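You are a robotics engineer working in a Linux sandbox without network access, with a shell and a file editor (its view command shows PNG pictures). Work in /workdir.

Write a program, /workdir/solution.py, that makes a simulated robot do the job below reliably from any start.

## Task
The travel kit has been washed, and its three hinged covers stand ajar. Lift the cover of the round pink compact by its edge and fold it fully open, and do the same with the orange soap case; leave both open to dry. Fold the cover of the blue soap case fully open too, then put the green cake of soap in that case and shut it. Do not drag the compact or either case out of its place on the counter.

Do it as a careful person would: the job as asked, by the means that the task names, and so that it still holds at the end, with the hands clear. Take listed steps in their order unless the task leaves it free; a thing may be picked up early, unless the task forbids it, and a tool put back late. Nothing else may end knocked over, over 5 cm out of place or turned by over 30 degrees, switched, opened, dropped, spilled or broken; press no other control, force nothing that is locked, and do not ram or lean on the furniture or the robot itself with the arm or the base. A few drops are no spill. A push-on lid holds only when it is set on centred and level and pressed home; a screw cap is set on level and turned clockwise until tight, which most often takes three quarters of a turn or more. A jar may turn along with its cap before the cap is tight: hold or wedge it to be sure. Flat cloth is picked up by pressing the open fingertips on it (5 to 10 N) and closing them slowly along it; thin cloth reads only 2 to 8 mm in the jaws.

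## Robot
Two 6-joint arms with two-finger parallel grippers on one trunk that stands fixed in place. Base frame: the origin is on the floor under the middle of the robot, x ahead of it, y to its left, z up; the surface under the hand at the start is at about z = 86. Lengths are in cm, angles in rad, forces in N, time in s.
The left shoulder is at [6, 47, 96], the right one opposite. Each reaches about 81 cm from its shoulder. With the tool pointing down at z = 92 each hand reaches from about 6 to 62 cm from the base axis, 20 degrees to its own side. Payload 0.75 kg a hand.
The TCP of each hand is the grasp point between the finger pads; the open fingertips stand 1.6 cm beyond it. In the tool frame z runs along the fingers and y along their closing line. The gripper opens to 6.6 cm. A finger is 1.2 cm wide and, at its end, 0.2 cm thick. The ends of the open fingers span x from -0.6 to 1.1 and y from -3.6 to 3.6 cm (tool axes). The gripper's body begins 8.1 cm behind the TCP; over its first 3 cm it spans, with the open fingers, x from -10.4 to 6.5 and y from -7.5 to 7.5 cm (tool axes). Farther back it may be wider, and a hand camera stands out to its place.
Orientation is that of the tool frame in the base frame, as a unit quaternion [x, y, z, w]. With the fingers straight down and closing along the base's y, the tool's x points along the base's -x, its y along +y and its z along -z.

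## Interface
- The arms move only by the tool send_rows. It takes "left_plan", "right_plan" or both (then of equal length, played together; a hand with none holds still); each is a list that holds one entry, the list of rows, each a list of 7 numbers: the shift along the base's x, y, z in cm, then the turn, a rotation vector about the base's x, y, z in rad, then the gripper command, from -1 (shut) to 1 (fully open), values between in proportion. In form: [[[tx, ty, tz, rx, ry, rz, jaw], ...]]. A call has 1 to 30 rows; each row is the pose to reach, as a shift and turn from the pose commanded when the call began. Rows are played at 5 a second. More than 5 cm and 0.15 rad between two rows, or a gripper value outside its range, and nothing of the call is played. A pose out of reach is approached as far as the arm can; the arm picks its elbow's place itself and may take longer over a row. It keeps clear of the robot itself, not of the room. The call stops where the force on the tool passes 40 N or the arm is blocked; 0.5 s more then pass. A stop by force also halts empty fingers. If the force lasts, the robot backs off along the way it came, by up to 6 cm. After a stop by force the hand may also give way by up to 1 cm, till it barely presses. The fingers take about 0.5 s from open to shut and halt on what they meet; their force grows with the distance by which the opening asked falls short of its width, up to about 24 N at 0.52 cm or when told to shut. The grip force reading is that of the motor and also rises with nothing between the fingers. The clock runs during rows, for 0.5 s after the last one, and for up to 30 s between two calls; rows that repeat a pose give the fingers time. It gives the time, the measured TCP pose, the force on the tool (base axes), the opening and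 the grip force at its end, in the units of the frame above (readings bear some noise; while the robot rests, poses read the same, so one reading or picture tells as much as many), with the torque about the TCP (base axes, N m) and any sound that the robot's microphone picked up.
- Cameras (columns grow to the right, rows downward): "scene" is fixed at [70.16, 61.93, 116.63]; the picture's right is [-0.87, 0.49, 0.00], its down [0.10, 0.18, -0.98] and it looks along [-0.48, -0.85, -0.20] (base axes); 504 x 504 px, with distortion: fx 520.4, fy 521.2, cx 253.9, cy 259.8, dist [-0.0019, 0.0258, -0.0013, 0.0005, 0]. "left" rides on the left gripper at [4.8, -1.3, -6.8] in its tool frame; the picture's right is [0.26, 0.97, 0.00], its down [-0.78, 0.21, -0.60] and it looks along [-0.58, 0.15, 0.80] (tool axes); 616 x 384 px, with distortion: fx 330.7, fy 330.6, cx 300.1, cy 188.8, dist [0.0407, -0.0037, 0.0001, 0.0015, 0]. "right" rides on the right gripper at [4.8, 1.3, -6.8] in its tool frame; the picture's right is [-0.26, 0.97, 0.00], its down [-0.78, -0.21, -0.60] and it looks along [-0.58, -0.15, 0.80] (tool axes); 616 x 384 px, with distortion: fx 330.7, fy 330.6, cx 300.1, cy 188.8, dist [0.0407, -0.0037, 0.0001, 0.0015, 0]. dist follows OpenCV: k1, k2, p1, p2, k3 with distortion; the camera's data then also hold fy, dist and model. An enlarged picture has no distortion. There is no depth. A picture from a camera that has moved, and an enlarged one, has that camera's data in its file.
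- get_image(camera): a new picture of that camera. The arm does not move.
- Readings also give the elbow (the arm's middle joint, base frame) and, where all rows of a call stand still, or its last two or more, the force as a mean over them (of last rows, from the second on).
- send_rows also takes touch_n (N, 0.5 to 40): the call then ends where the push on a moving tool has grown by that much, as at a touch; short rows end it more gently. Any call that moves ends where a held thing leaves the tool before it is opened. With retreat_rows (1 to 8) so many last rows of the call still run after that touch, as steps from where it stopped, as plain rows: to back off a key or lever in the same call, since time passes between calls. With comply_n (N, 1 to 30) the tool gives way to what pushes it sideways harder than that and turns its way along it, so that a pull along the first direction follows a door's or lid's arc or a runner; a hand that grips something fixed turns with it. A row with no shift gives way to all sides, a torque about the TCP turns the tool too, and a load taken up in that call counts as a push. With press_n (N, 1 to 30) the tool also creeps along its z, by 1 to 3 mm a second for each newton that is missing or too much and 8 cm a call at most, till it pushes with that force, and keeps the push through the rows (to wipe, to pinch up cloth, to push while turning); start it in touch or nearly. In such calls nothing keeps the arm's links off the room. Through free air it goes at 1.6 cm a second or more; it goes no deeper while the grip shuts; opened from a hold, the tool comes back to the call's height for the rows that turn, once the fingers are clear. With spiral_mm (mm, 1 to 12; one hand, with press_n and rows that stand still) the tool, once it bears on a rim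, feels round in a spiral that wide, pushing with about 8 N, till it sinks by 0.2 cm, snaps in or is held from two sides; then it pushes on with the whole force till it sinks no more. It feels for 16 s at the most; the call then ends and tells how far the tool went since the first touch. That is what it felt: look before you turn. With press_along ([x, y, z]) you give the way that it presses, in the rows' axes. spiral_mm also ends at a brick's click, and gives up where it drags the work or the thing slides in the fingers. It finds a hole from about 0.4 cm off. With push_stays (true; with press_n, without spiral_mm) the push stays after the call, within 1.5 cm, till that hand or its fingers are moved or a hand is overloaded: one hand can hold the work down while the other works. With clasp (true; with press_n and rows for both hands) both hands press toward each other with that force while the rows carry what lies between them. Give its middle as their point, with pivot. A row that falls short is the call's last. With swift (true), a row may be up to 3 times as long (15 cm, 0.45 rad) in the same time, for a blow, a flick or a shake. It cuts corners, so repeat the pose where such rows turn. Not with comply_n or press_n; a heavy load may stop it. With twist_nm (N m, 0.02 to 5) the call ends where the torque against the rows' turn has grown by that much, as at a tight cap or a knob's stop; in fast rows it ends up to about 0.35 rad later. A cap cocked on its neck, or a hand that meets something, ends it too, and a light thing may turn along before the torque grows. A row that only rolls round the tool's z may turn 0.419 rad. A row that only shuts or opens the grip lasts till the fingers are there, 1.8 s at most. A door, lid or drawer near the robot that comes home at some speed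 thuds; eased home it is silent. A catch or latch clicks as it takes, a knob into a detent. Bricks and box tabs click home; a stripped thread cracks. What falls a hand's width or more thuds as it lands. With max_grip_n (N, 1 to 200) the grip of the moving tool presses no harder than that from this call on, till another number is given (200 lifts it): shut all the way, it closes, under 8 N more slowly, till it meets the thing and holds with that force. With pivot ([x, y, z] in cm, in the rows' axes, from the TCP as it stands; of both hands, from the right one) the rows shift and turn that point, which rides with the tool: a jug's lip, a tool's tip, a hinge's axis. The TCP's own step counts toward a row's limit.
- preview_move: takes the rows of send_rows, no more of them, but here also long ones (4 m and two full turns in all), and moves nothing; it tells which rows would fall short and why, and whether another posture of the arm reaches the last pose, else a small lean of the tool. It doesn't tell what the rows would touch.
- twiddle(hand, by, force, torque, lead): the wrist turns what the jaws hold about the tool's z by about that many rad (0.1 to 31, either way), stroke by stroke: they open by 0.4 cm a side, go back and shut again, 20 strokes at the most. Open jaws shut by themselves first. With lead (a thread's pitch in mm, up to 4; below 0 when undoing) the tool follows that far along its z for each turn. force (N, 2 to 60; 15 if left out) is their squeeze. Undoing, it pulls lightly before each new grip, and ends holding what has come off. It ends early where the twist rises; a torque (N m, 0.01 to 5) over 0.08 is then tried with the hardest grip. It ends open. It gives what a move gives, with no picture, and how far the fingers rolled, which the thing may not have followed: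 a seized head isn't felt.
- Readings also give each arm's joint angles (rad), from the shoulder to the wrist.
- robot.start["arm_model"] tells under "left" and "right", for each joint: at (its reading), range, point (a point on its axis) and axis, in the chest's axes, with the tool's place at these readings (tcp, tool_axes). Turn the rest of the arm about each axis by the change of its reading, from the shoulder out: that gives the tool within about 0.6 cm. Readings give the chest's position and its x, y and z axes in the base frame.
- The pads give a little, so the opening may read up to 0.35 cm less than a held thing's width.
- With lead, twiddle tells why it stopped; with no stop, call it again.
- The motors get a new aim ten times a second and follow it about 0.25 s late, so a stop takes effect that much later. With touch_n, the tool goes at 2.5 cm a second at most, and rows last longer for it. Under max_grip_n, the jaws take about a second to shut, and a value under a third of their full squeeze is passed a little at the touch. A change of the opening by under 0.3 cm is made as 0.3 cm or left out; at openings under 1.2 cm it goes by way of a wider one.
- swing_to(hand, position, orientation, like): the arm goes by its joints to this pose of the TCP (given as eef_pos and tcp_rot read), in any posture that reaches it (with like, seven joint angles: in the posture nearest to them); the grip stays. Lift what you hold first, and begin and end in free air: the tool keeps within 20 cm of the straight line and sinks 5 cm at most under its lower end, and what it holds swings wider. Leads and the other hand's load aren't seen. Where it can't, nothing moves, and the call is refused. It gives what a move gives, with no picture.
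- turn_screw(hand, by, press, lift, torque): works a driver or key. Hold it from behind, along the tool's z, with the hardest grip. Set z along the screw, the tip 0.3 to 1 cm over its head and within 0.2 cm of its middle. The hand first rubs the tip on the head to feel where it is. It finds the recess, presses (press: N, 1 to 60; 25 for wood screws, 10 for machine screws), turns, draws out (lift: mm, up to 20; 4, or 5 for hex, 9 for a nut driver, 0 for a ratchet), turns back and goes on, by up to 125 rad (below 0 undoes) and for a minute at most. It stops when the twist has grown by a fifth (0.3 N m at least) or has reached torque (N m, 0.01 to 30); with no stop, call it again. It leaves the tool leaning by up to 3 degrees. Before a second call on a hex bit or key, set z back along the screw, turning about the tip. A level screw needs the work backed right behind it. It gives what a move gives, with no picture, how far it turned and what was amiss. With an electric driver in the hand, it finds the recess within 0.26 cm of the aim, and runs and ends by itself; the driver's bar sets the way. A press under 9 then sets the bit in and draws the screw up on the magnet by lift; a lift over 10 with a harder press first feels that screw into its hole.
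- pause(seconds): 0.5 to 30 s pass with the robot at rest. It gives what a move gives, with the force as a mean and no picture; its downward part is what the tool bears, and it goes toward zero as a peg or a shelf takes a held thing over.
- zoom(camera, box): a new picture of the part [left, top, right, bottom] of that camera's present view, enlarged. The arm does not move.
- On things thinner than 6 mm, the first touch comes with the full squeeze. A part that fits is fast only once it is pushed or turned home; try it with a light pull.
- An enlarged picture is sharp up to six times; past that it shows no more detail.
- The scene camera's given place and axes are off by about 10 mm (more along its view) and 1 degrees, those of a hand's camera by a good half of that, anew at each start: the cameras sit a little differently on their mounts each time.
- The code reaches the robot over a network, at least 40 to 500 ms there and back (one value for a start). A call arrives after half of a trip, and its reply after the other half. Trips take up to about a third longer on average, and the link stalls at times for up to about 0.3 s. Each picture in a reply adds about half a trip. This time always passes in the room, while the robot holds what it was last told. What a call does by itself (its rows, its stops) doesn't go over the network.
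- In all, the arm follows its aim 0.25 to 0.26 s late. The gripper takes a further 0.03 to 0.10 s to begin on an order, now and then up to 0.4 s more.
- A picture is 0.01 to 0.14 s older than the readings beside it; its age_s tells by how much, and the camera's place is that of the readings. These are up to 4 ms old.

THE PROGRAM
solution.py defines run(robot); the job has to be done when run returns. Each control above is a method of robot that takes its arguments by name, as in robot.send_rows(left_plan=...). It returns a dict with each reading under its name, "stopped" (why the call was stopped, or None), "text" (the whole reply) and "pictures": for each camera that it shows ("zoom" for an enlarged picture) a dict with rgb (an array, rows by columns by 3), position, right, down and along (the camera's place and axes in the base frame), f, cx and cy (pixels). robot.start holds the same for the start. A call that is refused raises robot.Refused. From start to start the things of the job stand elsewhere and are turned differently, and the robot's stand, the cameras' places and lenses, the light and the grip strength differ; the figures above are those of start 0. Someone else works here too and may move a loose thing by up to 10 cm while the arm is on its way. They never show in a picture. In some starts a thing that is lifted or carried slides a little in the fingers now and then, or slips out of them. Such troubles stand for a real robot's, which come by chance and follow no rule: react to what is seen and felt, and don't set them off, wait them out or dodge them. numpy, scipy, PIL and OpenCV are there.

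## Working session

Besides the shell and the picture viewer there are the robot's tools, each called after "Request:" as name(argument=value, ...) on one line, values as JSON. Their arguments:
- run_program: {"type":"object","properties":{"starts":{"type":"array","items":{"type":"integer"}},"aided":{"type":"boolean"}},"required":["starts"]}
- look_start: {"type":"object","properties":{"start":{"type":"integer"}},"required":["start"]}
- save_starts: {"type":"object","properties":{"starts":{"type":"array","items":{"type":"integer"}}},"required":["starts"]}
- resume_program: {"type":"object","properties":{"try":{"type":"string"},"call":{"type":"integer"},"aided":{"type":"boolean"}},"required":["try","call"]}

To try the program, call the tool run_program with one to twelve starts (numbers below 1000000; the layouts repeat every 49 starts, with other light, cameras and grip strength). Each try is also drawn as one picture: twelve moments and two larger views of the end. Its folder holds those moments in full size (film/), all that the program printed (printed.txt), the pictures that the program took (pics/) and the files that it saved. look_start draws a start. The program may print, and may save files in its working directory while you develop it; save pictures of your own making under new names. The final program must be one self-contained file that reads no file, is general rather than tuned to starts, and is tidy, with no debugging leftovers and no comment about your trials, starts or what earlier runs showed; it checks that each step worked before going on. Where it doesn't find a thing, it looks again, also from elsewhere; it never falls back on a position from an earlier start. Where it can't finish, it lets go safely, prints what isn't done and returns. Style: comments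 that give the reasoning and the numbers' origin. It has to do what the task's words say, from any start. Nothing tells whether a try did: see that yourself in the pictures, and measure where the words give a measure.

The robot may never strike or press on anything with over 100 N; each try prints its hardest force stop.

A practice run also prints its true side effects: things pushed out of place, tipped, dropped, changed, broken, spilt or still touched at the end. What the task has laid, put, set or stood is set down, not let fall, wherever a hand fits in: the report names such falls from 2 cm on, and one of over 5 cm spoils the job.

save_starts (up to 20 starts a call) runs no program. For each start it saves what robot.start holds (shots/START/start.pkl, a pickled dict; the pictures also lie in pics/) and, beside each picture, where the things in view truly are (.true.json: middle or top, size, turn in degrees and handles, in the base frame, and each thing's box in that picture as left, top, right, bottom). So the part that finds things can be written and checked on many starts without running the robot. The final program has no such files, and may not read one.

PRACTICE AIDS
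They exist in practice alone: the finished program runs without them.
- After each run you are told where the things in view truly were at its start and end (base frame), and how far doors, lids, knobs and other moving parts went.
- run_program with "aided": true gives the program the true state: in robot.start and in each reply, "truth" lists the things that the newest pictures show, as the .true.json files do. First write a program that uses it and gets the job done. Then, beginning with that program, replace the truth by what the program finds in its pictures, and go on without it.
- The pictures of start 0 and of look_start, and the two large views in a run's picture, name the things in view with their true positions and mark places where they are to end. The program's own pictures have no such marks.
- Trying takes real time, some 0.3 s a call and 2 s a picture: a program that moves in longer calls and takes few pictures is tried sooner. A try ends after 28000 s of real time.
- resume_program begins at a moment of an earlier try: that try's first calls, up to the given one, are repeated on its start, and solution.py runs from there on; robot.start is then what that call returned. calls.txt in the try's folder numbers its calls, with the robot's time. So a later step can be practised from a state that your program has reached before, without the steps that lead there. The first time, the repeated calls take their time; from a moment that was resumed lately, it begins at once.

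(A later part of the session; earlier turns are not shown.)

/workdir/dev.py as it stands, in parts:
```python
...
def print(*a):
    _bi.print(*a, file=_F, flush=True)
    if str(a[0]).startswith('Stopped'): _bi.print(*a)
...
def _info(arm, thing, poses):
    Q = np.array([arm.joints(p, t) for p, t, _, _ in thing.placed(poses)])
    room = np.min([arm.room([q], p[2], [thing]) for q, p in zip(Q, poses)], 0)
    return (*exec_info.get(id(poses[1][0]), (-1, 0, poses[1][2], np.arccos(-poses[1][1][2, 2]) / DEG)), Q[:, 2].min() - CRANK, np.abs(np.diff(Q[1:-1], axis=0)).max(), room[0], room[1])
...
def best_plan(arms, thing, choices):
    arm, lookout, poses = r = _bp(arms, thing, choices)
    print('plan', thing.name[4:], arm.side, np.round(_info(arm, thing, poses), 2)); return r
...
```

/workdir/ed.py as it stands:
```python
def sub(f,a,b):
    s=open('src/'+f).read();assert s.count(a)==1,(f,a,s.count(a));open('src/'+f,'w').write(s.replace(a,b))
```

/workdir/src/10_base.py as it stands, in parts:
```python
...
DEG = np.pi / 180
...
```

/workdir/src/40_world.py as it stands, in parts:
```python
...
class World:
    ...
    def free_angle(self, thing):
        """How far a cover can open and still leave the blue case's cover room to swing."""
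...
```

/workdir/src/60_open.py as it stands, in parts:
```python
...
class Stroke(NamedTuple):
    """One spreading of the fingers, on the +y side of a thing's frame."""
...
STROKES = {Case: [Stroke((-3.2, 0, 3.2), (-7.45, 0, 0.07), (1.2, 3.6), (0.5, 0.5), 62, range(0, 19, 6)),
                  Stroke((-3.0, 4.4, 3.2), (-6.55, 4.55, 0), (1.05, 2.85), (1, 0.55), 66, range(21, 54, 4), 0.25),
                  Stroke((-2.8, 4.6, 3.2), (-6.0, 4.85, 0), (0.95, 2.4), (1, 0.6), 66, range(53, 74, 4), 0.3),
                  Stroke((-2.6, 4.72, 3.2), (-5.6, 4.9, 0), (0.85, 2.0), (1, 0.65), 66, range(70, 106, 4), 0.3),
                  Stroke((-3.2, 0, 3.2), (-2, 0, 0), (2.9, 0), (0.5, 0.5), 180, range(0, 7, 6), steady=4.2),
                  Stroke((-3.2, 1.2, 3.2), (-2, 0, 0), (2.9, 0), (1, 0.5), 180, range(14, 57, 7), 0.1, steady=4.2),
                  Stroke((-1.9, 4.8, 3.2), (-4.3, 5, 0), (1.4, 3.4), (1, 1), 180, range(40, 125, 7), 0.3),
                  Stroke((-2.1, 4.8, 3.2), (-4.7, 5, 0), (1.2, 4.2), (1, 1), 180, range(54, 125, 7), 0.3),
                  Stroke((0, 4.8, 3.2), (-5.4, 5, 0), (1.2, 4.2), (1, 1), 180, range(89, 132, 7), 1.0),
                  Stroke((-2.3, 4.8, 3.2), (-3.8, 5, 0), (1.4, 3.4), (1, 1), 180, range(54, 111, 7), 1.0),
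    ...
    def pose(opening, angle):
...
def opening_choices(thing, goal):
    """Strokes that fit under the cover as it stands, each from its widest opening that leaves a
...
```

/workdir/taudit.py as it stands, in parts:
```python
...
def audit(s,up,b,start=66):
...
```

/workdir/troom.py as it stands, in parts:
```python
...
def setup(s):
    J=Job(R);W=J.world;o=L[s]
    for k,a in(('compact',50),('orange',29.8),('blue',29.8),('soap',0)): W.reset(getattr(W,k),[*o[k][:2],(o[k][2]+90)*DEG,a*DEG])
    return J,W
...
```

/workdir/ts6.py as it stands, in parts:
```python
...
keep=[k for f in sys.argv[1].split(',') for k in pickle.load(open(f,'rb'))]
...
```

```bash
cd /workdir
cat > ts7.py <<'E'
from taudit import *
part=int(sys.argv[1]);keep=[]
fam=list(product((-1.3,-0.9,-0.5),(4.0,4.3,4.6),(1.3,1.6),(2.2,2.5,2.8)))
for hx,r,b0,db in fam[part::2]:
    s=Stroke((hx,4.8,3.2),(-r,5,0),(b0,round(b0+db,2)),(1,1),180,None)
    for b in range(89,132,7):
        a=audit(s,1,b,66)
        if a['slit']>0.4 and a['end']>130 and a['tip']>0.4 and a['ent']>0.38 and a['pen']>-0.04 and a['ub']>0.35 and a['rail']>0.8: keep.append((s,b,a))
print(len(keep))
pickle.dump([(tuple(s),b,a) for s,b,a in keep],open('/tmp/k7_%d.pkl'%part,'wb'))
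E
(timeout 570 python ts7.py 0 & timeout 570 python ts7.py 1; wait); (timeout 500 python ts6.py /tmp/k7_0.pkl,/tmp/k7_1.pkl 43 48 > /tmp/a.txt & timeout 500 python ts6.py /tmp/k7_0.pkl,/tmp/k7_1.pkl 26 47 > /tmp/b.txt; wait); cat /tmp/a.txt /tmp/b.txt
```

```text
75
78
L 43
  1.1 r + -0.9 -4.6 (1.3, 4.1) (1, 1) 103 [2.55 9.29 2.57] e0.72 op0 0.00 slit 0.51 tip 0.72 ent 0.43 ub 0.63 op1 5.03
  1.1 r + -0.5 -4.6 (1.3, 4.1) (1, 1) 103 [2.56 9.55 2.5 ] e0.73 op0 0.00 slit 0.42 tip 0.85 ent 0.41 ub 0.62 op1 4.65
  1.2 r + -0.5 -4.6 (1.3, 3.8) (1, 1) 96 [2.38 8.28 2.48] e0.71 op0 0.00 slit 0.69 tip 0.99 ent 0.42 ub 0.64 op1 4.91
  1.2 r + -0.9 -4.0 (1.3, 3.8) (1, 1) 103 [2.26 9.48 2.64] e0.73 op0 0.00 slit 0.47 tip 0.87 ent 0.47 ub 0.64 op1 4.70
  1.2 r + -0.9 -4.3 (1.3, 3.8) (1, 1) 103 [2.32 9.34 2.36] e0.73 op0 0.00 slit 0.57 tip 0.79 ent 0.45 ub 0.64 op1 5.00
  1.3 r + -0.5 -4.3 (1.3, 3.8) (1, 1) 103 [2.37 9.53 2.21] e0.74 op0 0.00 slit 0.52 tip 0.94 ent 0.44 ub 0.64 op1 4.62
  1.3 r + -0.5 -4.3 (1.3, 3.5) (1, 1) 96 [2.04 8.37 2.14] e0.72 op0 0.00 slit 0.78 tip 1.00 ent 0.44 ub 0.65 op1 4.86
  1.3 r + -0.5 -4.3 (1.3, 3.8) (1, 1) 96 [2.26 8.51 2.62] e0.70 op0 0.00 slit 0.54 tip 1.00 ent 0.46 ub 0.65 op1 4.62
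  1.4 r + -0.5 -4.6 (1.3, 3.5) (1, 1) 96 [2.02 8.36 2.07] e0.72 op0 0.00 slit 0.96 tip 0.95 ent 0.39 ub 0.60 op1 5.13
  1.4 r + -1.3 -4.3 (1.3, 3.8) (1, 1) 103 [1.97 9.13 2.59] e0.72 op0 0.00 slit 0.66 tip 0.46 ent 0.46 ub 0.54 op1 5.38
L 48
  5.9 r + -0.5 -4.3 (1.3, 3.8) (1, 1) 110 [1.19 5.36 1.8 ] e0.53 op0 0.00 slit 0.49 tip 0.75 ent 0.42 ub 0.61 op1 4.62
  5.9 r + -0.9 -4.6 (1.3, 4.1) (1, 1) 110 [1.46 5.5  2.13] e0.52 op0 0.00 slit 0.49 tip 0.57 ent 0.41 ub 0.54 op1 5.03
  6.1 r + -0.9 -4.0 (1.3, 3.8) (1, 1) 110 [1.4  6.46 2.11] e0.51 op0 0.00 slit 0.45 tip 0.78 ent 0.47 ub 0.64 op1 4.70
  6.2 r + -0.5 -4.3 (1.3, 3.8) (1, 1) 103 [1.32 5.2  2.21] e0.51 op0 0.00 slit 0.52 tip 0.94 ent 0.44 ub 0.64 op1 4.62
  6.3 r + -0.9 -4.3 (1.3, 3.8) (1, 1) 110 [1.24 5.67 1.88] e0.51 op0 0.00 slit 0.54 tip 0.66 ent 0.46 ub 0.65 op1 5.00
  6.7 r + -0.5 -4.6 (1.3, 4.1) (1, 1) 103 [1.55 4.99 2.5 ] e0.49 op0 0.00 slit 0.42 tip 0.85 ent 0.41 ub 0.62 op1 4.65
  6.7 r + -0.9 -4.0 (1.3, 3.8) (1, 1) 117 [1.31 6.41 1.57] e0.52 op0 0.00 slit 0.43 tip 0.65 ent 0.47 ub 0.65 op1 4.70
  6.7 r + -0.5 -4.0 (1.3, 3.5) (1, 1) 103 [1.07 5.45 1.93] e0.51 op0 0.00 slit 0.59 tip 1.00 ent 0.46 ub 0.65 op1 4.57
  6.8 r + -0.5 -4.3 (1.6, 4.1) (1, 1) 110 [1.5  5.13 1.39] e0.50 op0 0.00 slit 0.40 tip 0.94 ent 0.56 ub 0.76 op1 4.33
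  7.1 r + -0.9 -4.3 (1.3, 3.8) (1, 1) 103 [1.24 5.79 2.36] e0.49 op0 0.00 slit 0.57 tip 0.79 ent 0.45 ub 0.64 op1 5.00
L 26
  1.4 l - -0.9 -4.6 (1.3, 3.5) (1, 1) 103 [1.29 8.33 1.34] e0.77 op0 0.00 slit 0.95 tip 0.68 ent 0.43 ub 0.56 op1 5.52
  1.6 l - -0.9 -4.3 (1.3, 3.5) (1, 1) 110 [1.55 8.37 1.16] e0.76 op0 0.00 slit 0.75 tip 0.64 ent 0.45 ub 0.61 op1 5.23
  1.7 l - -0.5 -4.3 (1.3, 3.5) (1, 1) 103 [1.66 8.41 1.29] e0.74 op0 0.00 slit 0.74 tip 0.90 ent 0.44 ub 0.64 op1 4.86
  1.7 l - -0.9 -4.3 (1.3, 3.5) (1, 1) 103 [1.17 8.33 1.3 ] e0.75 op0 0.00 slit 0.80 tip 0.78 ent 0.46 ub 0.65 op1 5.23
  1.7 l - -0.5 -4.6 (1.6, 3.8) (1, 1) 103 [1.74 8.12 1.22] e0.74 op0 0.00 slit 0.81 tip 0.94 ent 0.51 ub 0.69 op1 4.87
  1.8 l - -0.9 -4.6 (1.6, 3.8) (1, 1) 103 [1.14 8.04 1.24] e0.76 op0 0.00 slit 0.89 tip 0.64 ent 0.56 ub 0.58 op1 5.24
  1.8 l - -0.9 -4.6 (1.3, 3.8) (1, 1) 103 [1.52 8.21 1.38] e0.72 op0 0.00 slit 0.72 tip 0.70 ent 0.44 ub 0.60 op1 5.28
  1.8 l - -0.5 -4.3 (1.3, 3.5) (1, 1) 110 [2.16 8.46 1.13] e0.74 op0 0.00 slit 0.69 tip 0.71 ent 0.38 ub 0.56 op1 4.86
  1.8 l - -0.9 -4.3 (1.6, 3.8) (1, 1) 103 [1.19 8.05 1.2 ] e0.74 op0 0.00 slit 0.73 tip 0.75 ent 0.60 ub 0.74 op1 4.96
  1.8 l - -0.9 -4.0 (1.3, 3.5) (1, 1) 103 [1.21 8.34 1.26] e0.73 op0 0.00 slit 0.67 tip 0.87 ent 0.47 ub 0.63 op1 4.95
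L 47
  0.8 l - -0.5 -4.6 (1.3, 4.1) (1, 1) 96 [ 1.49 14.68  1.66] e1.21 op0 0.00 slit 0.44 tip 1.00 ent 0.45 ub 0.66 op1 4.65
  0.8 l - -0.5 -4.6 (1.3, 4.1) (1, 1) 103 [ 1.41 14.71  1.42] e1.22 op0 0.00 slit 0.42 tip 0.85 ent 0.41 ub 0.62 op1 4.65
  1.0 l - -0.5 -4.3 (1.3, 3.8) (1, 1) 96 [ 1.27 14.79  1.56] e1.23 op0 0.00 slit 0.54 tip 1.00 ent 0.46 ub 0.65 op1 4.62
  1.0 l - -0.9 -4.6 (1.3, 4.1) (1, 1) 103 [ 1.27 14.61  1.42] e1.23 op0 0.00 slit 0.51 tip 0.72 ent 0.43 ub 0.63 op1 5.03
  1.0 l - -0.9 -4.6 (1.3, 4.1) (1, 1) 110 [ 1.26 14.64  1.27] e1.23 op0 0.00 slit 0.49 tip 0.57 ent 0.41 ub 0.54 op1 5.03
  1.0 l - -0.5 -4.3 (1.6, 4.1) (1, 1) 103 [ 1.31 14.54  1.23] e1.23 op0 0.00 slit 0.42 tip 1.00 ent 0.58 ub 0.78 op1 4.33
  1.1 l - -0.9 -4.0 (1.3, 3.8) (1, 1) 96 [ 1.23 14.74  1.5 ] e1.23 op0 0.00 slit 0.49 tip 0.98 ent 0.49 ub 0.62 op1 4.70
  1.1 l - -0.9 -4.6 (1.6, 4.4) (1, 1) 103 [ 1.22 14.35  1.32] e1.22 op0 0.00 slit 0.47 tip 0.68 ent 0.58 ub 0.66 op1 4.75
  1.1 l - -0.9 -4.0 (1.3, 3.8) (1, 1) 103 [ 1.22 14.76  1.3 ] e1.24 op0 0.00 slit 0.47 tip 0.87 ent 0.47 ub 0.64 op1 4.70
  1.1 l - -0.9 -4.0 (1.6, 4.1) (1, 1) 89 [ 1.18 14.48  1.67] e1.21 op0 0.00 slit 0.43 tip 1.00 ent 0.61 ub 0.59 op1 4.42
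```

```bash
cd /workdir; python - <<'E'
from ed import sub
sub('60_open.py',"Stroke((0, 4.8, 3.2), (-5.4, 5, 0), (1.2, 4.2), (1, 1), 180, range(89, 132, 7), 1.0)","Stroke((-0.8, 4.8, 3.2), (-4.5, 5, 0), (1.3, 4.0), (1, 1), 180, range(82, 118, 7), 0.6)")
E
cat > /tmp/q.py <<'E'
from taudit import *
for nm,s,bs,st in [('S8',STROKES[Case][8],range(75,125,7),66),('S7@70',STROKES[Case][7],range(54,125,7),70),('S7@74',STROKES[Case][7],range(54,125,14),74),('alt',Stroke((-1.7,4.8,3.2),(-4.7,5,0),(1.2,4.2),(1,1),180,None),range(54,125,7),66),('alt2',Stroke((-1.5,4.8,3.2),(-4.7,5,0),(1.3,4.2),(1,1),180,None),range(54,125,7),66)]:
  for b in bs: print(nm,'b%d'%b,' '.join('%s %.2f'%kv for kv in audit(s,1,b,st).items()))
E
cp /tmp/q.py tq2.py; timeout 300 python tq2.py; grep -h -A12 "plan blue case .*\[ *7\." runs/03[78]_*/dev.log runs/046*/dev.log | grep -E "plan|gap 1.3/|gap 0.0/0.0" | head -30
```

```text
S8 b75 op0 0.00 slit 0.58 tip0 1.00 tip 1.00 ent 0.47 inside 1.07 pen -0.00 ub 0.60 rail 4.41 op1 4.92 end 151.74 el 47.60
S8 b82 op0 0.00 slit 0.56 tip0 1.00 tip 1.00 ent 0.45 inside 1.08 pen -0.00 ub 0.61 rail 3.97 op1 4.92 end 145.74 el 45.40
S8 b89 op0 0.00 slit 0.54 tip0 1.00 tip 1.00 ent 0.47 inside 1.08 pen -0.00 ub 0.64 rail 3.51 op1 4.92 end 141.74 el 43.17
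S8 b96 op0 0.00 slit 0.52 tip0 0.94 tip 0.94 ent 0.47 inside 1.07 pen -0.00 ub 0.66 rail 3.03 op1 4.92 end 139.74 el 40.91
S8 b103 op0 0.00 slit 0.50 tip0 0.83 tip 0.83 ent 0.43 inside 0.95 pen -0.00 ub 0.65 rail 2.54 op1 4.92 end 139.74 el 38.62
S8 b110 op0 0.00 slit 0.47 tip0 0.65 tip 0.65 ent 0.43 inside 0.77 pen -0.00 ub 0.58 rail 2.03 op1 4.92 end 139.74 el 36.32
S8 b117 op0 0.00 slit 0.44 tip0 0.46 tip 0.46 ent 0.36 inside 0.58 pen -0.01 ub 0.47 rail 1.50 op1 4.92 end 139.74 el 34.01
S8 b124 op0 0.00 slit 0.40 tip0 0.25 tip 0.25 ent 0.25 inside 0.36 pen -0.01 ub 0.36 rail 0.94 op1 4.92 end 139.74 el 31.72
S7@70 b54 op0 1.30 slit 0.54 tip0 0.62 tip 0.62 ent 0.43 inside 0.87 pen -0.00 ub 0.90 rail 6.61 op1 6.00 end 149.30 el 55.22
S7@70 b61 op0 1.30 slit 0.54 tip0 0.51 tip 0.51 ent 0.43 inside 0.91 pen 0.00 ub 1.00 rail 6.01 op1 6.17 end 152.92 el 52.42
S7@70 b68 op0 1.30 slit 0.53 tip0 0.40 tip 0.40 ent 0.38 inside 0.94 pen -0.00 ub 1.00 rail 5.59 op1 6.18 end 146.19 el 49.63
S7@70 b75 op0 1.30 slit 0.53 tip0 0.30 tip 0.30 ent 0.30 inside 0.97 pen -0.00 ub 1.00 rail 5.22 op1 6.19 end 140.57 el 46.87
S7@70 b82 op0 1.30 slit 0.53 tip0 0.22 tip 0.22 ent 0.31 inside 0.99 pen -0.00 ub 1.00 rail 4.91 op1 6.21 end 138.23 el 44.14
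S7@70 b89 op0 1.30 slit 0.52 tip0 0.22 tip 0.22 ent 0.28 inside 1.00 pen -0.00 ub 1.00 rail 4.45 op1 6.21 end 138.23 el 41.42
S7@70 b96 op0 1.30 slit 0.51 tip0 0.20 tip 0.20 ent 0.31 inside 1.01 pen 0.00 ub 1.00 rail 3.97 op1 6.21 end 138.23 el 38.69
S7@70 b103 op0 1.30 slit 0.50 tip0 0.23 tip 0.23 ent 0.32 inside 1.01 pen -0.00 ub 1.00 rail 3.47 op1 6.21 end 138.23 el 35.95
S7@70 b110 op0 1.30 slit 0.49 tip0 0.22 tip 0.22 ent 0.32 inside 1.00 pen -0.00 ub 1.00 rail 2.95 op1 6.21 end 138.23 el 33.16
S7@70 b117 op0 1.30 slit 0.48 tip0 0.24 tip 0.24 ent 0.34 inside 0.99 pen -0.00 ub 1.03 rail 2.41 op1 6.21 end 138.23 el 30.27
S7@70 b124 op0 1.30 slit 0.46 tip0 0.26 tip 0.26 ent 0.37 inside 0.88 pen -0.01 ub 1.15 rail 1.83 op1 6.21 end 138.23 el 27.25
S7@74 b54 op0 1.66 slit 0.59 tip0 0.67 tip 0.67 ent 0.42 inside 0.87 pen -0.00 ub 0.90 rail 6.61 op1 6.00 end 149.30 el 54.31
S7@74 b68 op0 1.68 slit 0.58 tip0 0.46 tip 0.46 ent 0.42 inside 0.94 pen -0.00 ub 1.00 rail 5.59 op1 6.18 end 146.19 el 48.63
S7@74 b82 op0 1.68 slit 0.57 tip0 0.27 tip 0.27 ent 0.36 inside 0.99 pen -0.00 ub 1.00 rail 4.91 op1 6.21 end 138.23 el 43.09
S7@74 b96 op0 1.68 slit 0.55 tip0 0.25 tip 0.25 ent 0.36 inside 1.01 pen -0.00 ub 1.00 rail 3.97 op1 6.21 end 138.23 el 37.64
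S7@74 b110 op0 1.68 slit 0.53 tip0 0.28 tip 0.28 ent 0.38 inside 1.01 pen -0.00 ub 1.19 rail 2.97 op1 6.21 end 138.23 el 32.11
S7@74 b124 op0 1.68 slit 0.50 tip0 0.30 tip 0.30 ent 0.40 inside 0.95 pen -0.01 ub 1.31 rail 1.88 op1 6.21 end 138.23 el 26.24
alt b54 op0 0.00 slit 0.67 tip0 0.78 tip 0.78 ent 0.42 inside 0.86 pen -0.00 ub 0.47 rail 6.48 op1 5.60 end 149.90 el 59.27
alt b61 op0 0.00 slit 0.67 tip0 0.66 tip 0.66 ent 0.42 inside 0.90 pen 0.00 ub 0.49 rail 6.02 op1 5.78 end 155.35 el 56.74
alt b68 op0 0.00 slit 0.67 tip0 0.54 tip 0.54 ent 0.44 inside 0.92 pen 0.00 ub 0.52 rail 5.60 op1 5.79 end 148.55 el 54.21
alt b75 op0 0.00 slit 0.66 tip0 0.43 tip 0.43 ent 0.43 inside 0.94 pen -0.00 ub 0.50 rail 5.17 op1 5.80 end 142.82 el 51.67
alt b82 op0 0.00 slit 0.65 tip0 0.32 tip 0.32 ent 0.32 inside 0.96 pen -0.00 ub 0.41 rail 4.71 op1 5.81 end 138.25 el 49.13
alt b89 op0 0.00 slit 0.64 tip0 0.22 tip 0.22 ent 0.22 inside 0.96 pen -0.00 ub 0.34 rail 4.24 op1 5.82 end 138.54 el 46.59
alt b96 op0 0.00 slit 0.63 tip0 0.13 tip 0.13 ent 0.19 inside 0.96 pen -0.00 ub 0.24 rail 3.75 op1 5.82 end 138.54 el 44.03
alt b103 op0 0.00 slit 0.61 tip0 0.08 tip 0.08 ent 0.14 inside 0.94 pen -0.00 ub 0.15 rail 3.24 op1 5.82 end 138.54 el 41.43
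alt b110 op0 0.00 slit 0.59 tip0 0.05 tip 0.05 ent 0.17 inside 0.81 pen -0.00 ub 0.15 rail 2.72 op1 5.82 end 138.54 el 38.80
alt b117 op0 0.00 slit 0.56 tip0 0.07 tip 0.07 ent 0.18 inside 0.65 pen -0.00 ub 0.15 rail 2.17 op1 5.82 end 138.54 el 36.10
alt b124 op0 0.00 slit 0.53 tip0 0.08 tip 0.08 ent 0.18 inside 0.47 pen -0.01 ub 0.17 rail 1.59 op1 5.82 end 138.54 el 33.32
alt2 b54 op0 0.00 slit 0.70 tip0 0.97 tip 0.94 ent 0.46 inside 0.97 pen -0.00 ub 0.53 rail 6.14 op1 5.42 end 154.76 el 57.42
alt2 b61 op0 0.00 slit 0.70 tip0 0.90 tip 0.90 ent 0.46 inside 1.01 pen -0.00 ub 0.56 rail 5.73 op1 5.48 end 149.46 el 55.02
alt2 b68 op0 0.00 slit 0.69 tip0 0.77 tip 0.77 ent 0.48 inside 1.04 pen -0.00 ub 0.58 rail 5.30 op1 5.53 end 145.91 el 52.60
alt2 b75 op0 0.00 slit 0.69 tip0 0.64 tip 0.64 ent 0.48 inside 1.06 pen -0.00 ub 0.61 rail 4.86 op1 5.62 end 146.65 el 50.15
alt2 b82 op0 0.00 slit 0.68 tip0 0.52 tip 0.52 ent 0.47 inside 1.07 pen -0.00 ub 0.54 rail 4.40 op1 5.62 end 141.65 el 47.68
alt2 b89 op0 0.00 slit 0.67 tip0 0.40 tip 0.40 ent 0.40 inside 1.08 pen -0.00 ub 0.47 rail 3.94 op1 5.62 end 138.65 el 45.20
alt2 b96 op0 0.00 slit 0.65 tip0 0.30 tip 0.30 ent 0.30 inside 1.07 pen -0.00 ub 0.36 rail 3.46 op1 5.62 end 138.65 el 42.68
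alt2 b103 op0 0.00 slit 0.63 tip0 0.19 tip 0.19 ent 0.22 inside 1.04 pen -0.00 ub 0.27 rail 2.96 op1 5.62 end 138.65 el 40.14
alt2 b110 op0 0.00 slit 0.61 tip0 0.12 tip 0.12 ent 0.17 inside 0.89 pen -0.00 ub 0.17 rail 2.44 op1 5.62 end 138.65 el 37.55
alt2 b117 op0 0.00 slit 0.58 tip0 0.07 tip 0.07 ent 0.20 inside 0.71 pen -0.00 ub 0.17 rail 1.90 op1 5.62 end 138.65 el 34.91
alt2 b124 op0 0.00 slit 0.54 tip0 0.09 tip 0.09 ent 0.20 inside 0.52 pen -0.01 ub 0.20 rail 1.33 op1 5.62 end 138.65 el 32.21
plan blue case left [  7.    -1.    -1.   103.     1.02   0.08   3.46   2.49]
plan soap left cost 0.55 direct
plan soap left cost 0.55 direct
plan blue case right [ 7.   -1.   -1.   61.    1.41  0.3   1.89 11.65]
plan soap right cost 0.24 direct
plan soap right cost 0.23 direct
plan blue case left [ 7.    1.    1.   75.    1.25  0.09  2.91 12.8 ]
#113 e[-1 -1  1] gap 1.3/1.3 F[-11  11   2] g0 54.8 15.1 87.6 5 0 69.5 |
#115 e[ 0 -1  0] gap 1.3/1.3 F[-12  12   1] g0 54.8 15.1 87.6 5 0 69.5 |
#116 e[ 0 -1  0] gap 1.3/1.3 F[-12  11   2] g0 54.8 15.1 87.6 5 0 69.5 |
#118 e[ 2 -3 12] gap 1.3/1.3 F[  9 -10  -2] g0 54.8 15.1 87.6 5 0 69.5 |
plan blue case right [ 7.   -1.   -1.   82.    1.19  0.08  2.61 16.14]
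plan blue case left [ 7.   -1.   -1.   75.    0.83  0.3   2.13 10.99]
#130 e[0 0 0] gap 0.0/0.0 F[-14  15  -1] g23 42.5 -9.2 87.6 93 0 66.9 |
#132 e[0 1 0] gap 0.0/0.0 F[-14  16   0] g23 42.5 -9.2 87.6 93 0 66.9 |
#133 e[1 1 0] gap 0.0/0.0 F[-13  15   2] g23 42.5 -9.2 87.6 93 0 66.9 |
#134 e[ 4 -3 17] gap 0.0/0.0 F[ 3 -3 14] g24 42.5 -9.2 87.6 93 0 66.9 |
#135 e[ 3 -1 16] gap 0.0/0.0 F[ 1  1 -3] g24 42.4 -9.1 87.9 93 3 66.9 |
plan blue case right [ 7.    1.    1.   68.    0.86  0.31  3.08  9.04]
#130 e[-1  2  0] gap 0.0/0.0 F[-13 -14   0] g24 54 3 87.6 46 0 65.6 |
#132 e[-1  1  0] gap 0.0/0.0 F[-14 -14   0] g24 54 3 87.6 46 0 65.6 |
#133 e[0 2 1] gap 0.0/0.0 F[-14 -15   0] g23 54 3 87.6 46 0 65.6 |
#134 e[ 2  5 17] gap 0.0/0.0 F[ 5  5 15] g23 54 3 87.6 46 0 65.6 |
#135 e[ 2  5 17] gap 0.0/0.0 F[-8 -9  6] g23 54 3 87.6 46 0 65.6 |
```

```bash
cd /workdir; (timeout 570 python tplan.py $(seq 0 2 48) > /tmp/a.txt & timeout 570 python tplan.py $(seq 1 2 47) > /tmp/b.txt; wait); sort -n /tmp/a.txt /tmp/b.txt | cut -c1-170
```

```text
 0 | r0+ b50 | l0- b6 | l4+ b0 | r0- b6 | r5+ b42
 1 | r0+ b62 | l0- b12 | l4+ b0 | l1- b41 | r6+ b68
 2 | l0- b38 | l0- b12 | l4- b6 | l2+ b57 | l6+ b54
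 3 | r0+ b56 | l0- b6 | l4+ b0 | r1+ b41 r1.2 | r6+ b54
 4 | r0+ b44 | l0- b6 | l4+ b6 | r0+ b12 | r4+ b0
 5 | r0+ b56 | l0- b12 | l4- b6 | l0+ b0 | l4+ b6
 6 | r0+ b62 | l0- b6 | l4+ b6 | r1+ b29 | r10+ b54
 7 | r0+ b62 | l0- b12 | l4- b6 | l1+ b49 | l6+ b47
 8 | r0+ b56 | l0- b6 | l4- b6 | r1+ b53 | r10+ b61 e0.66
 9 | r0- b44 | l1- b29 | l4+ b0 | r1+ b45 | r6+ b40
10 | r0+ b50 | l0+ b0 | l4+ b6 | r0+ b12 | r6- b40
11 | r0+ b50 G105 | l0- b6 | l4+ b0 | r2- b69 | r5+ b56
12 | r0+ b62 | l0- b12 | l4+ b0 | r0- b12 | l6+ b47
13 | r0+ b56 | l0- b6 | l4+ b0 | l1- b41 | r6+ b61
14 | r0+ b50 | l1- b29 | l4+ b0 | l2+ b61 | l6+ b54
15 | r0+ b62 | l0- b12 | l4- b6 | l2+ b65 | l6+ b54
16 | r0+ b50 | l0+ b0 | l4+ b0 | r1+ b53 | r6- b47
17 | r0+ b62 | l0- b12 | l4- b6 | l1+ b53 r1.0 | r6+ b82
18 | r0+ b62 | l0- b12 | l4- b6 | l1+ b37 | l6+ b47
19 | r0+ b56 | l0- b6 | l4- b6 | l1- b41 | l5- b35
20 | r0+ b56 | l0- b6 | l4+ b0 | l1+ b53 r0.0 e0.60 | l10+ b61
21 | r0+ b56 | l0- b6 | l4- b6 | l1+ b33 | l5+ b28 r1.0 e0.68
22 | r0+ b62 | l0- b12 | l4- b6 | l3- b90 | l7+ b82
23 | r0+ b56 | l0- b6 | l4+ b0 | r0- b12 | l5+ b28
24 | r0+ b56 | l0- b6 | l4+ b0 | l1- b45 | r6+ b68
25 | r0+ b56 | l0- b6 | l4- b6 | l1+ b41 | l6- b54
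26 | r0+ b62 | l0- b12 | l4- b6 | l1+ b21 | l7- b110 r1.1
27 | r0+ b62 | l0- b12 | l4- b6 | r0- b6 | l5+ b28
28 | r0+ b62 | l0- b12 | l4- b6 | l3+ b90 r1.4 e0.63 | r9+ b103 r0.6 e0.49
29 | r0+ b56 G105 | l0- b6 | l4- b6 | r0+ b0 | r5- b28 r1.1 e0.33
30 | r0+ b44 | l1- b33 | l5+ b14 | l1- b49 | r7+ b75
31 | r0+ b62 | l0- b12 | l4- b6 | l1+ b45 | l5+ b56
32 | r0+ b62 | l0- b12 | l4- b6 | l3- b82 r1.0 | l6- b68
33 | r0+ b56 | l0- b6 | l4+ b0 | r2+ b61 r0.2 e0.41 | r9+ b54 r0.0
34 | r0+ b62 | l0- b12 | l4- b6 | l2+ b61 | l6- b61
35 | r0+ b44 | l1- b33 | l5+ b21 | l1- b41 | l5+ b56
36 | r0+ b50 | l0- b6 | l4+ b0 | r3+ b94 r1.1 | r7+ b68
37 | r0+ b50 | l1- b33 | l4+ b0 | r1- b37 | r5+ b42
38 | r0+ b62 | l0- b12 | l4- b6 | l3- b102 e0.38 | r7+ b68
39 | r0+ b50 | l0+ b0 | l4+ b0 | l3+ b78 | l7+ b75
40 | r0+ b62 | l0- b12 | l4- b6 | r3+ b74 r0.1 j0.7 | r7- b68
41 | r0+ b50 | l0- b6 | l4+ b0 | r0+ b12 | r6+ b47
42 | r0+ b50 | l0- b6 | l4+ b0 | l0+ b18 | l5+ b28 r0.6 e0.45
43 | r0+ b62 | l0- b12 | l4- b6 | r3+ b78 r0.8 e0.48 | l7+ b124
44 | r0+ b50 | l0+ b0 | l4+ b0 | l1- b37 | l5- b28
45 | r0+ b56 | l0- b6 | l4+ b0 | r0+ b12 | r5+ b49 r1.3
46 | r0+ b62 | l0- b12 | l4- b6 | l2+ b65 | l6+ b47
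47 | r0+ b62 | l0- b12 | l4- b6 | l0- b0 r0.9 e0.69 | l8- b89 r0.9
48 | r0+ b62 | l0- b12 | l4- b6 | r3+ b102 r-0.3 e0.55 j0.6 | r8+ b110 r0.6 e0.52 j0.8
```

```bash
cd /workdir; python - <<'E'
from ed import sub
sub('60_open.py',"Stroke((-2.1, 4.8, 3.2), (-4.7, 5, 0), (1.2, 4.2), (1, 1), 180, range(54, 125, 7), 0.3)","Stroke((-1.5, 4.8, 3.2), (-4.7, 5, 0), (1.3, 4.2), (1, 1), 180, range(54, 104, 7), 0.3)")
E
cat > tplan2.py <<'E'
"""second blue stroke for several start angles"""
from troom import *
from troom import _info
for s in [int(a) for a in sys.argv[1:]]:
    J,W=setup(s);W.compact.pose[3]=125*DEG;W.orange.pose[3]=W.free_angle(W.orange);line='%2d'%s;th=W.blue
    for a in (63,68,74):
        th.pose[3]=a*DEG
        try: arm,lk,st=best_plan(J.arms,th,opening_choices(th,th.shape.full_open));info=_info(arm,th,st)
        except GiveUp: line+=' | FAIL';continue
        line+=' | %s%d%s b%d'%(arm.side[0],info[0],'+-'[info[1]*info[2]<0],info[3])+(' r%.1f'%info[6])*int(info[6]<1.5)+(' e%.2f'%info[4])*int(info[4]<0.7)+(' j%.1f'%info[5])*int(info[5]>0.5)+(' c%.1f'%info[7])*int(info[7]<0.5)
    print(line,flush=True)
E
(timeout 570 python tplan2.py 22 26 30 36 38 48 28 20 32 > /tmp/a.txt & timeout 570 python tplan2.py 39 40 43 47 33 29 17 34 42 > /tmp/b.txt; wait); sort -n /tmp/a.txt /tmp/b.txt | cut -c1-170
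```

```text
17 | r6+ b82 | r6+ b82 | r7+ b68
20 | l10+ b61 r1.4 | l10+ b61 | l10+ b61
22 | l7+ b89 | l7+ b89 | l7+ b103
26 | l10- b47 e0.70 | l7- b103 r1.3 e0.68 | l10+ b47
28 | r9+ b103 r0.6 e0.49 | r9+ b103 r0.6 e0.49 | r9+ b103 r0.6 e0.49
29 | r5- b28 r0.9 e0.33 | r5- b28 r0.9 e0.33 | r5- b28 r0.9 e0.33
30 | r7+ b68 | r7+ b68 | r7+ b68
32 | l6- b68 | l6- b68 | l7+ b61
33 | r6+ b47 r0.3 e0.35 | r9+ b54 r0.0 | r6+ b47 r0.3 e0.39
34 | l6- b61 | l6- b61 | l7- b54
36 | r6+ b75 | r7+ b68 | r7+ b68
38 | r7+ b68 | r7+ b68 | r7+ b68
39 | l6+ b75 | l6+ b75 | l7+ b75
40 | r7- b68 | r7- b68 | r7- b68
42 | l5+ b28 r0.6 e0.45 | l5+ b28 r0.8 e0.45 | l5+ b28 r1.0 e0.45
43 | l8+ b110 e0.69 | l8+ b110 e0.69 | l8+ b110 e0.69
47 | l8- b89 r0.9 | l8- b89 r0.9 | l8- b89 r0.9
48 | r8+ b110 r0.6 e0.52 j0.8 | r8+ b110 r0.6 e0.52 j0.8 | r8+ b110 r0.6 e0.52 j0.8
```

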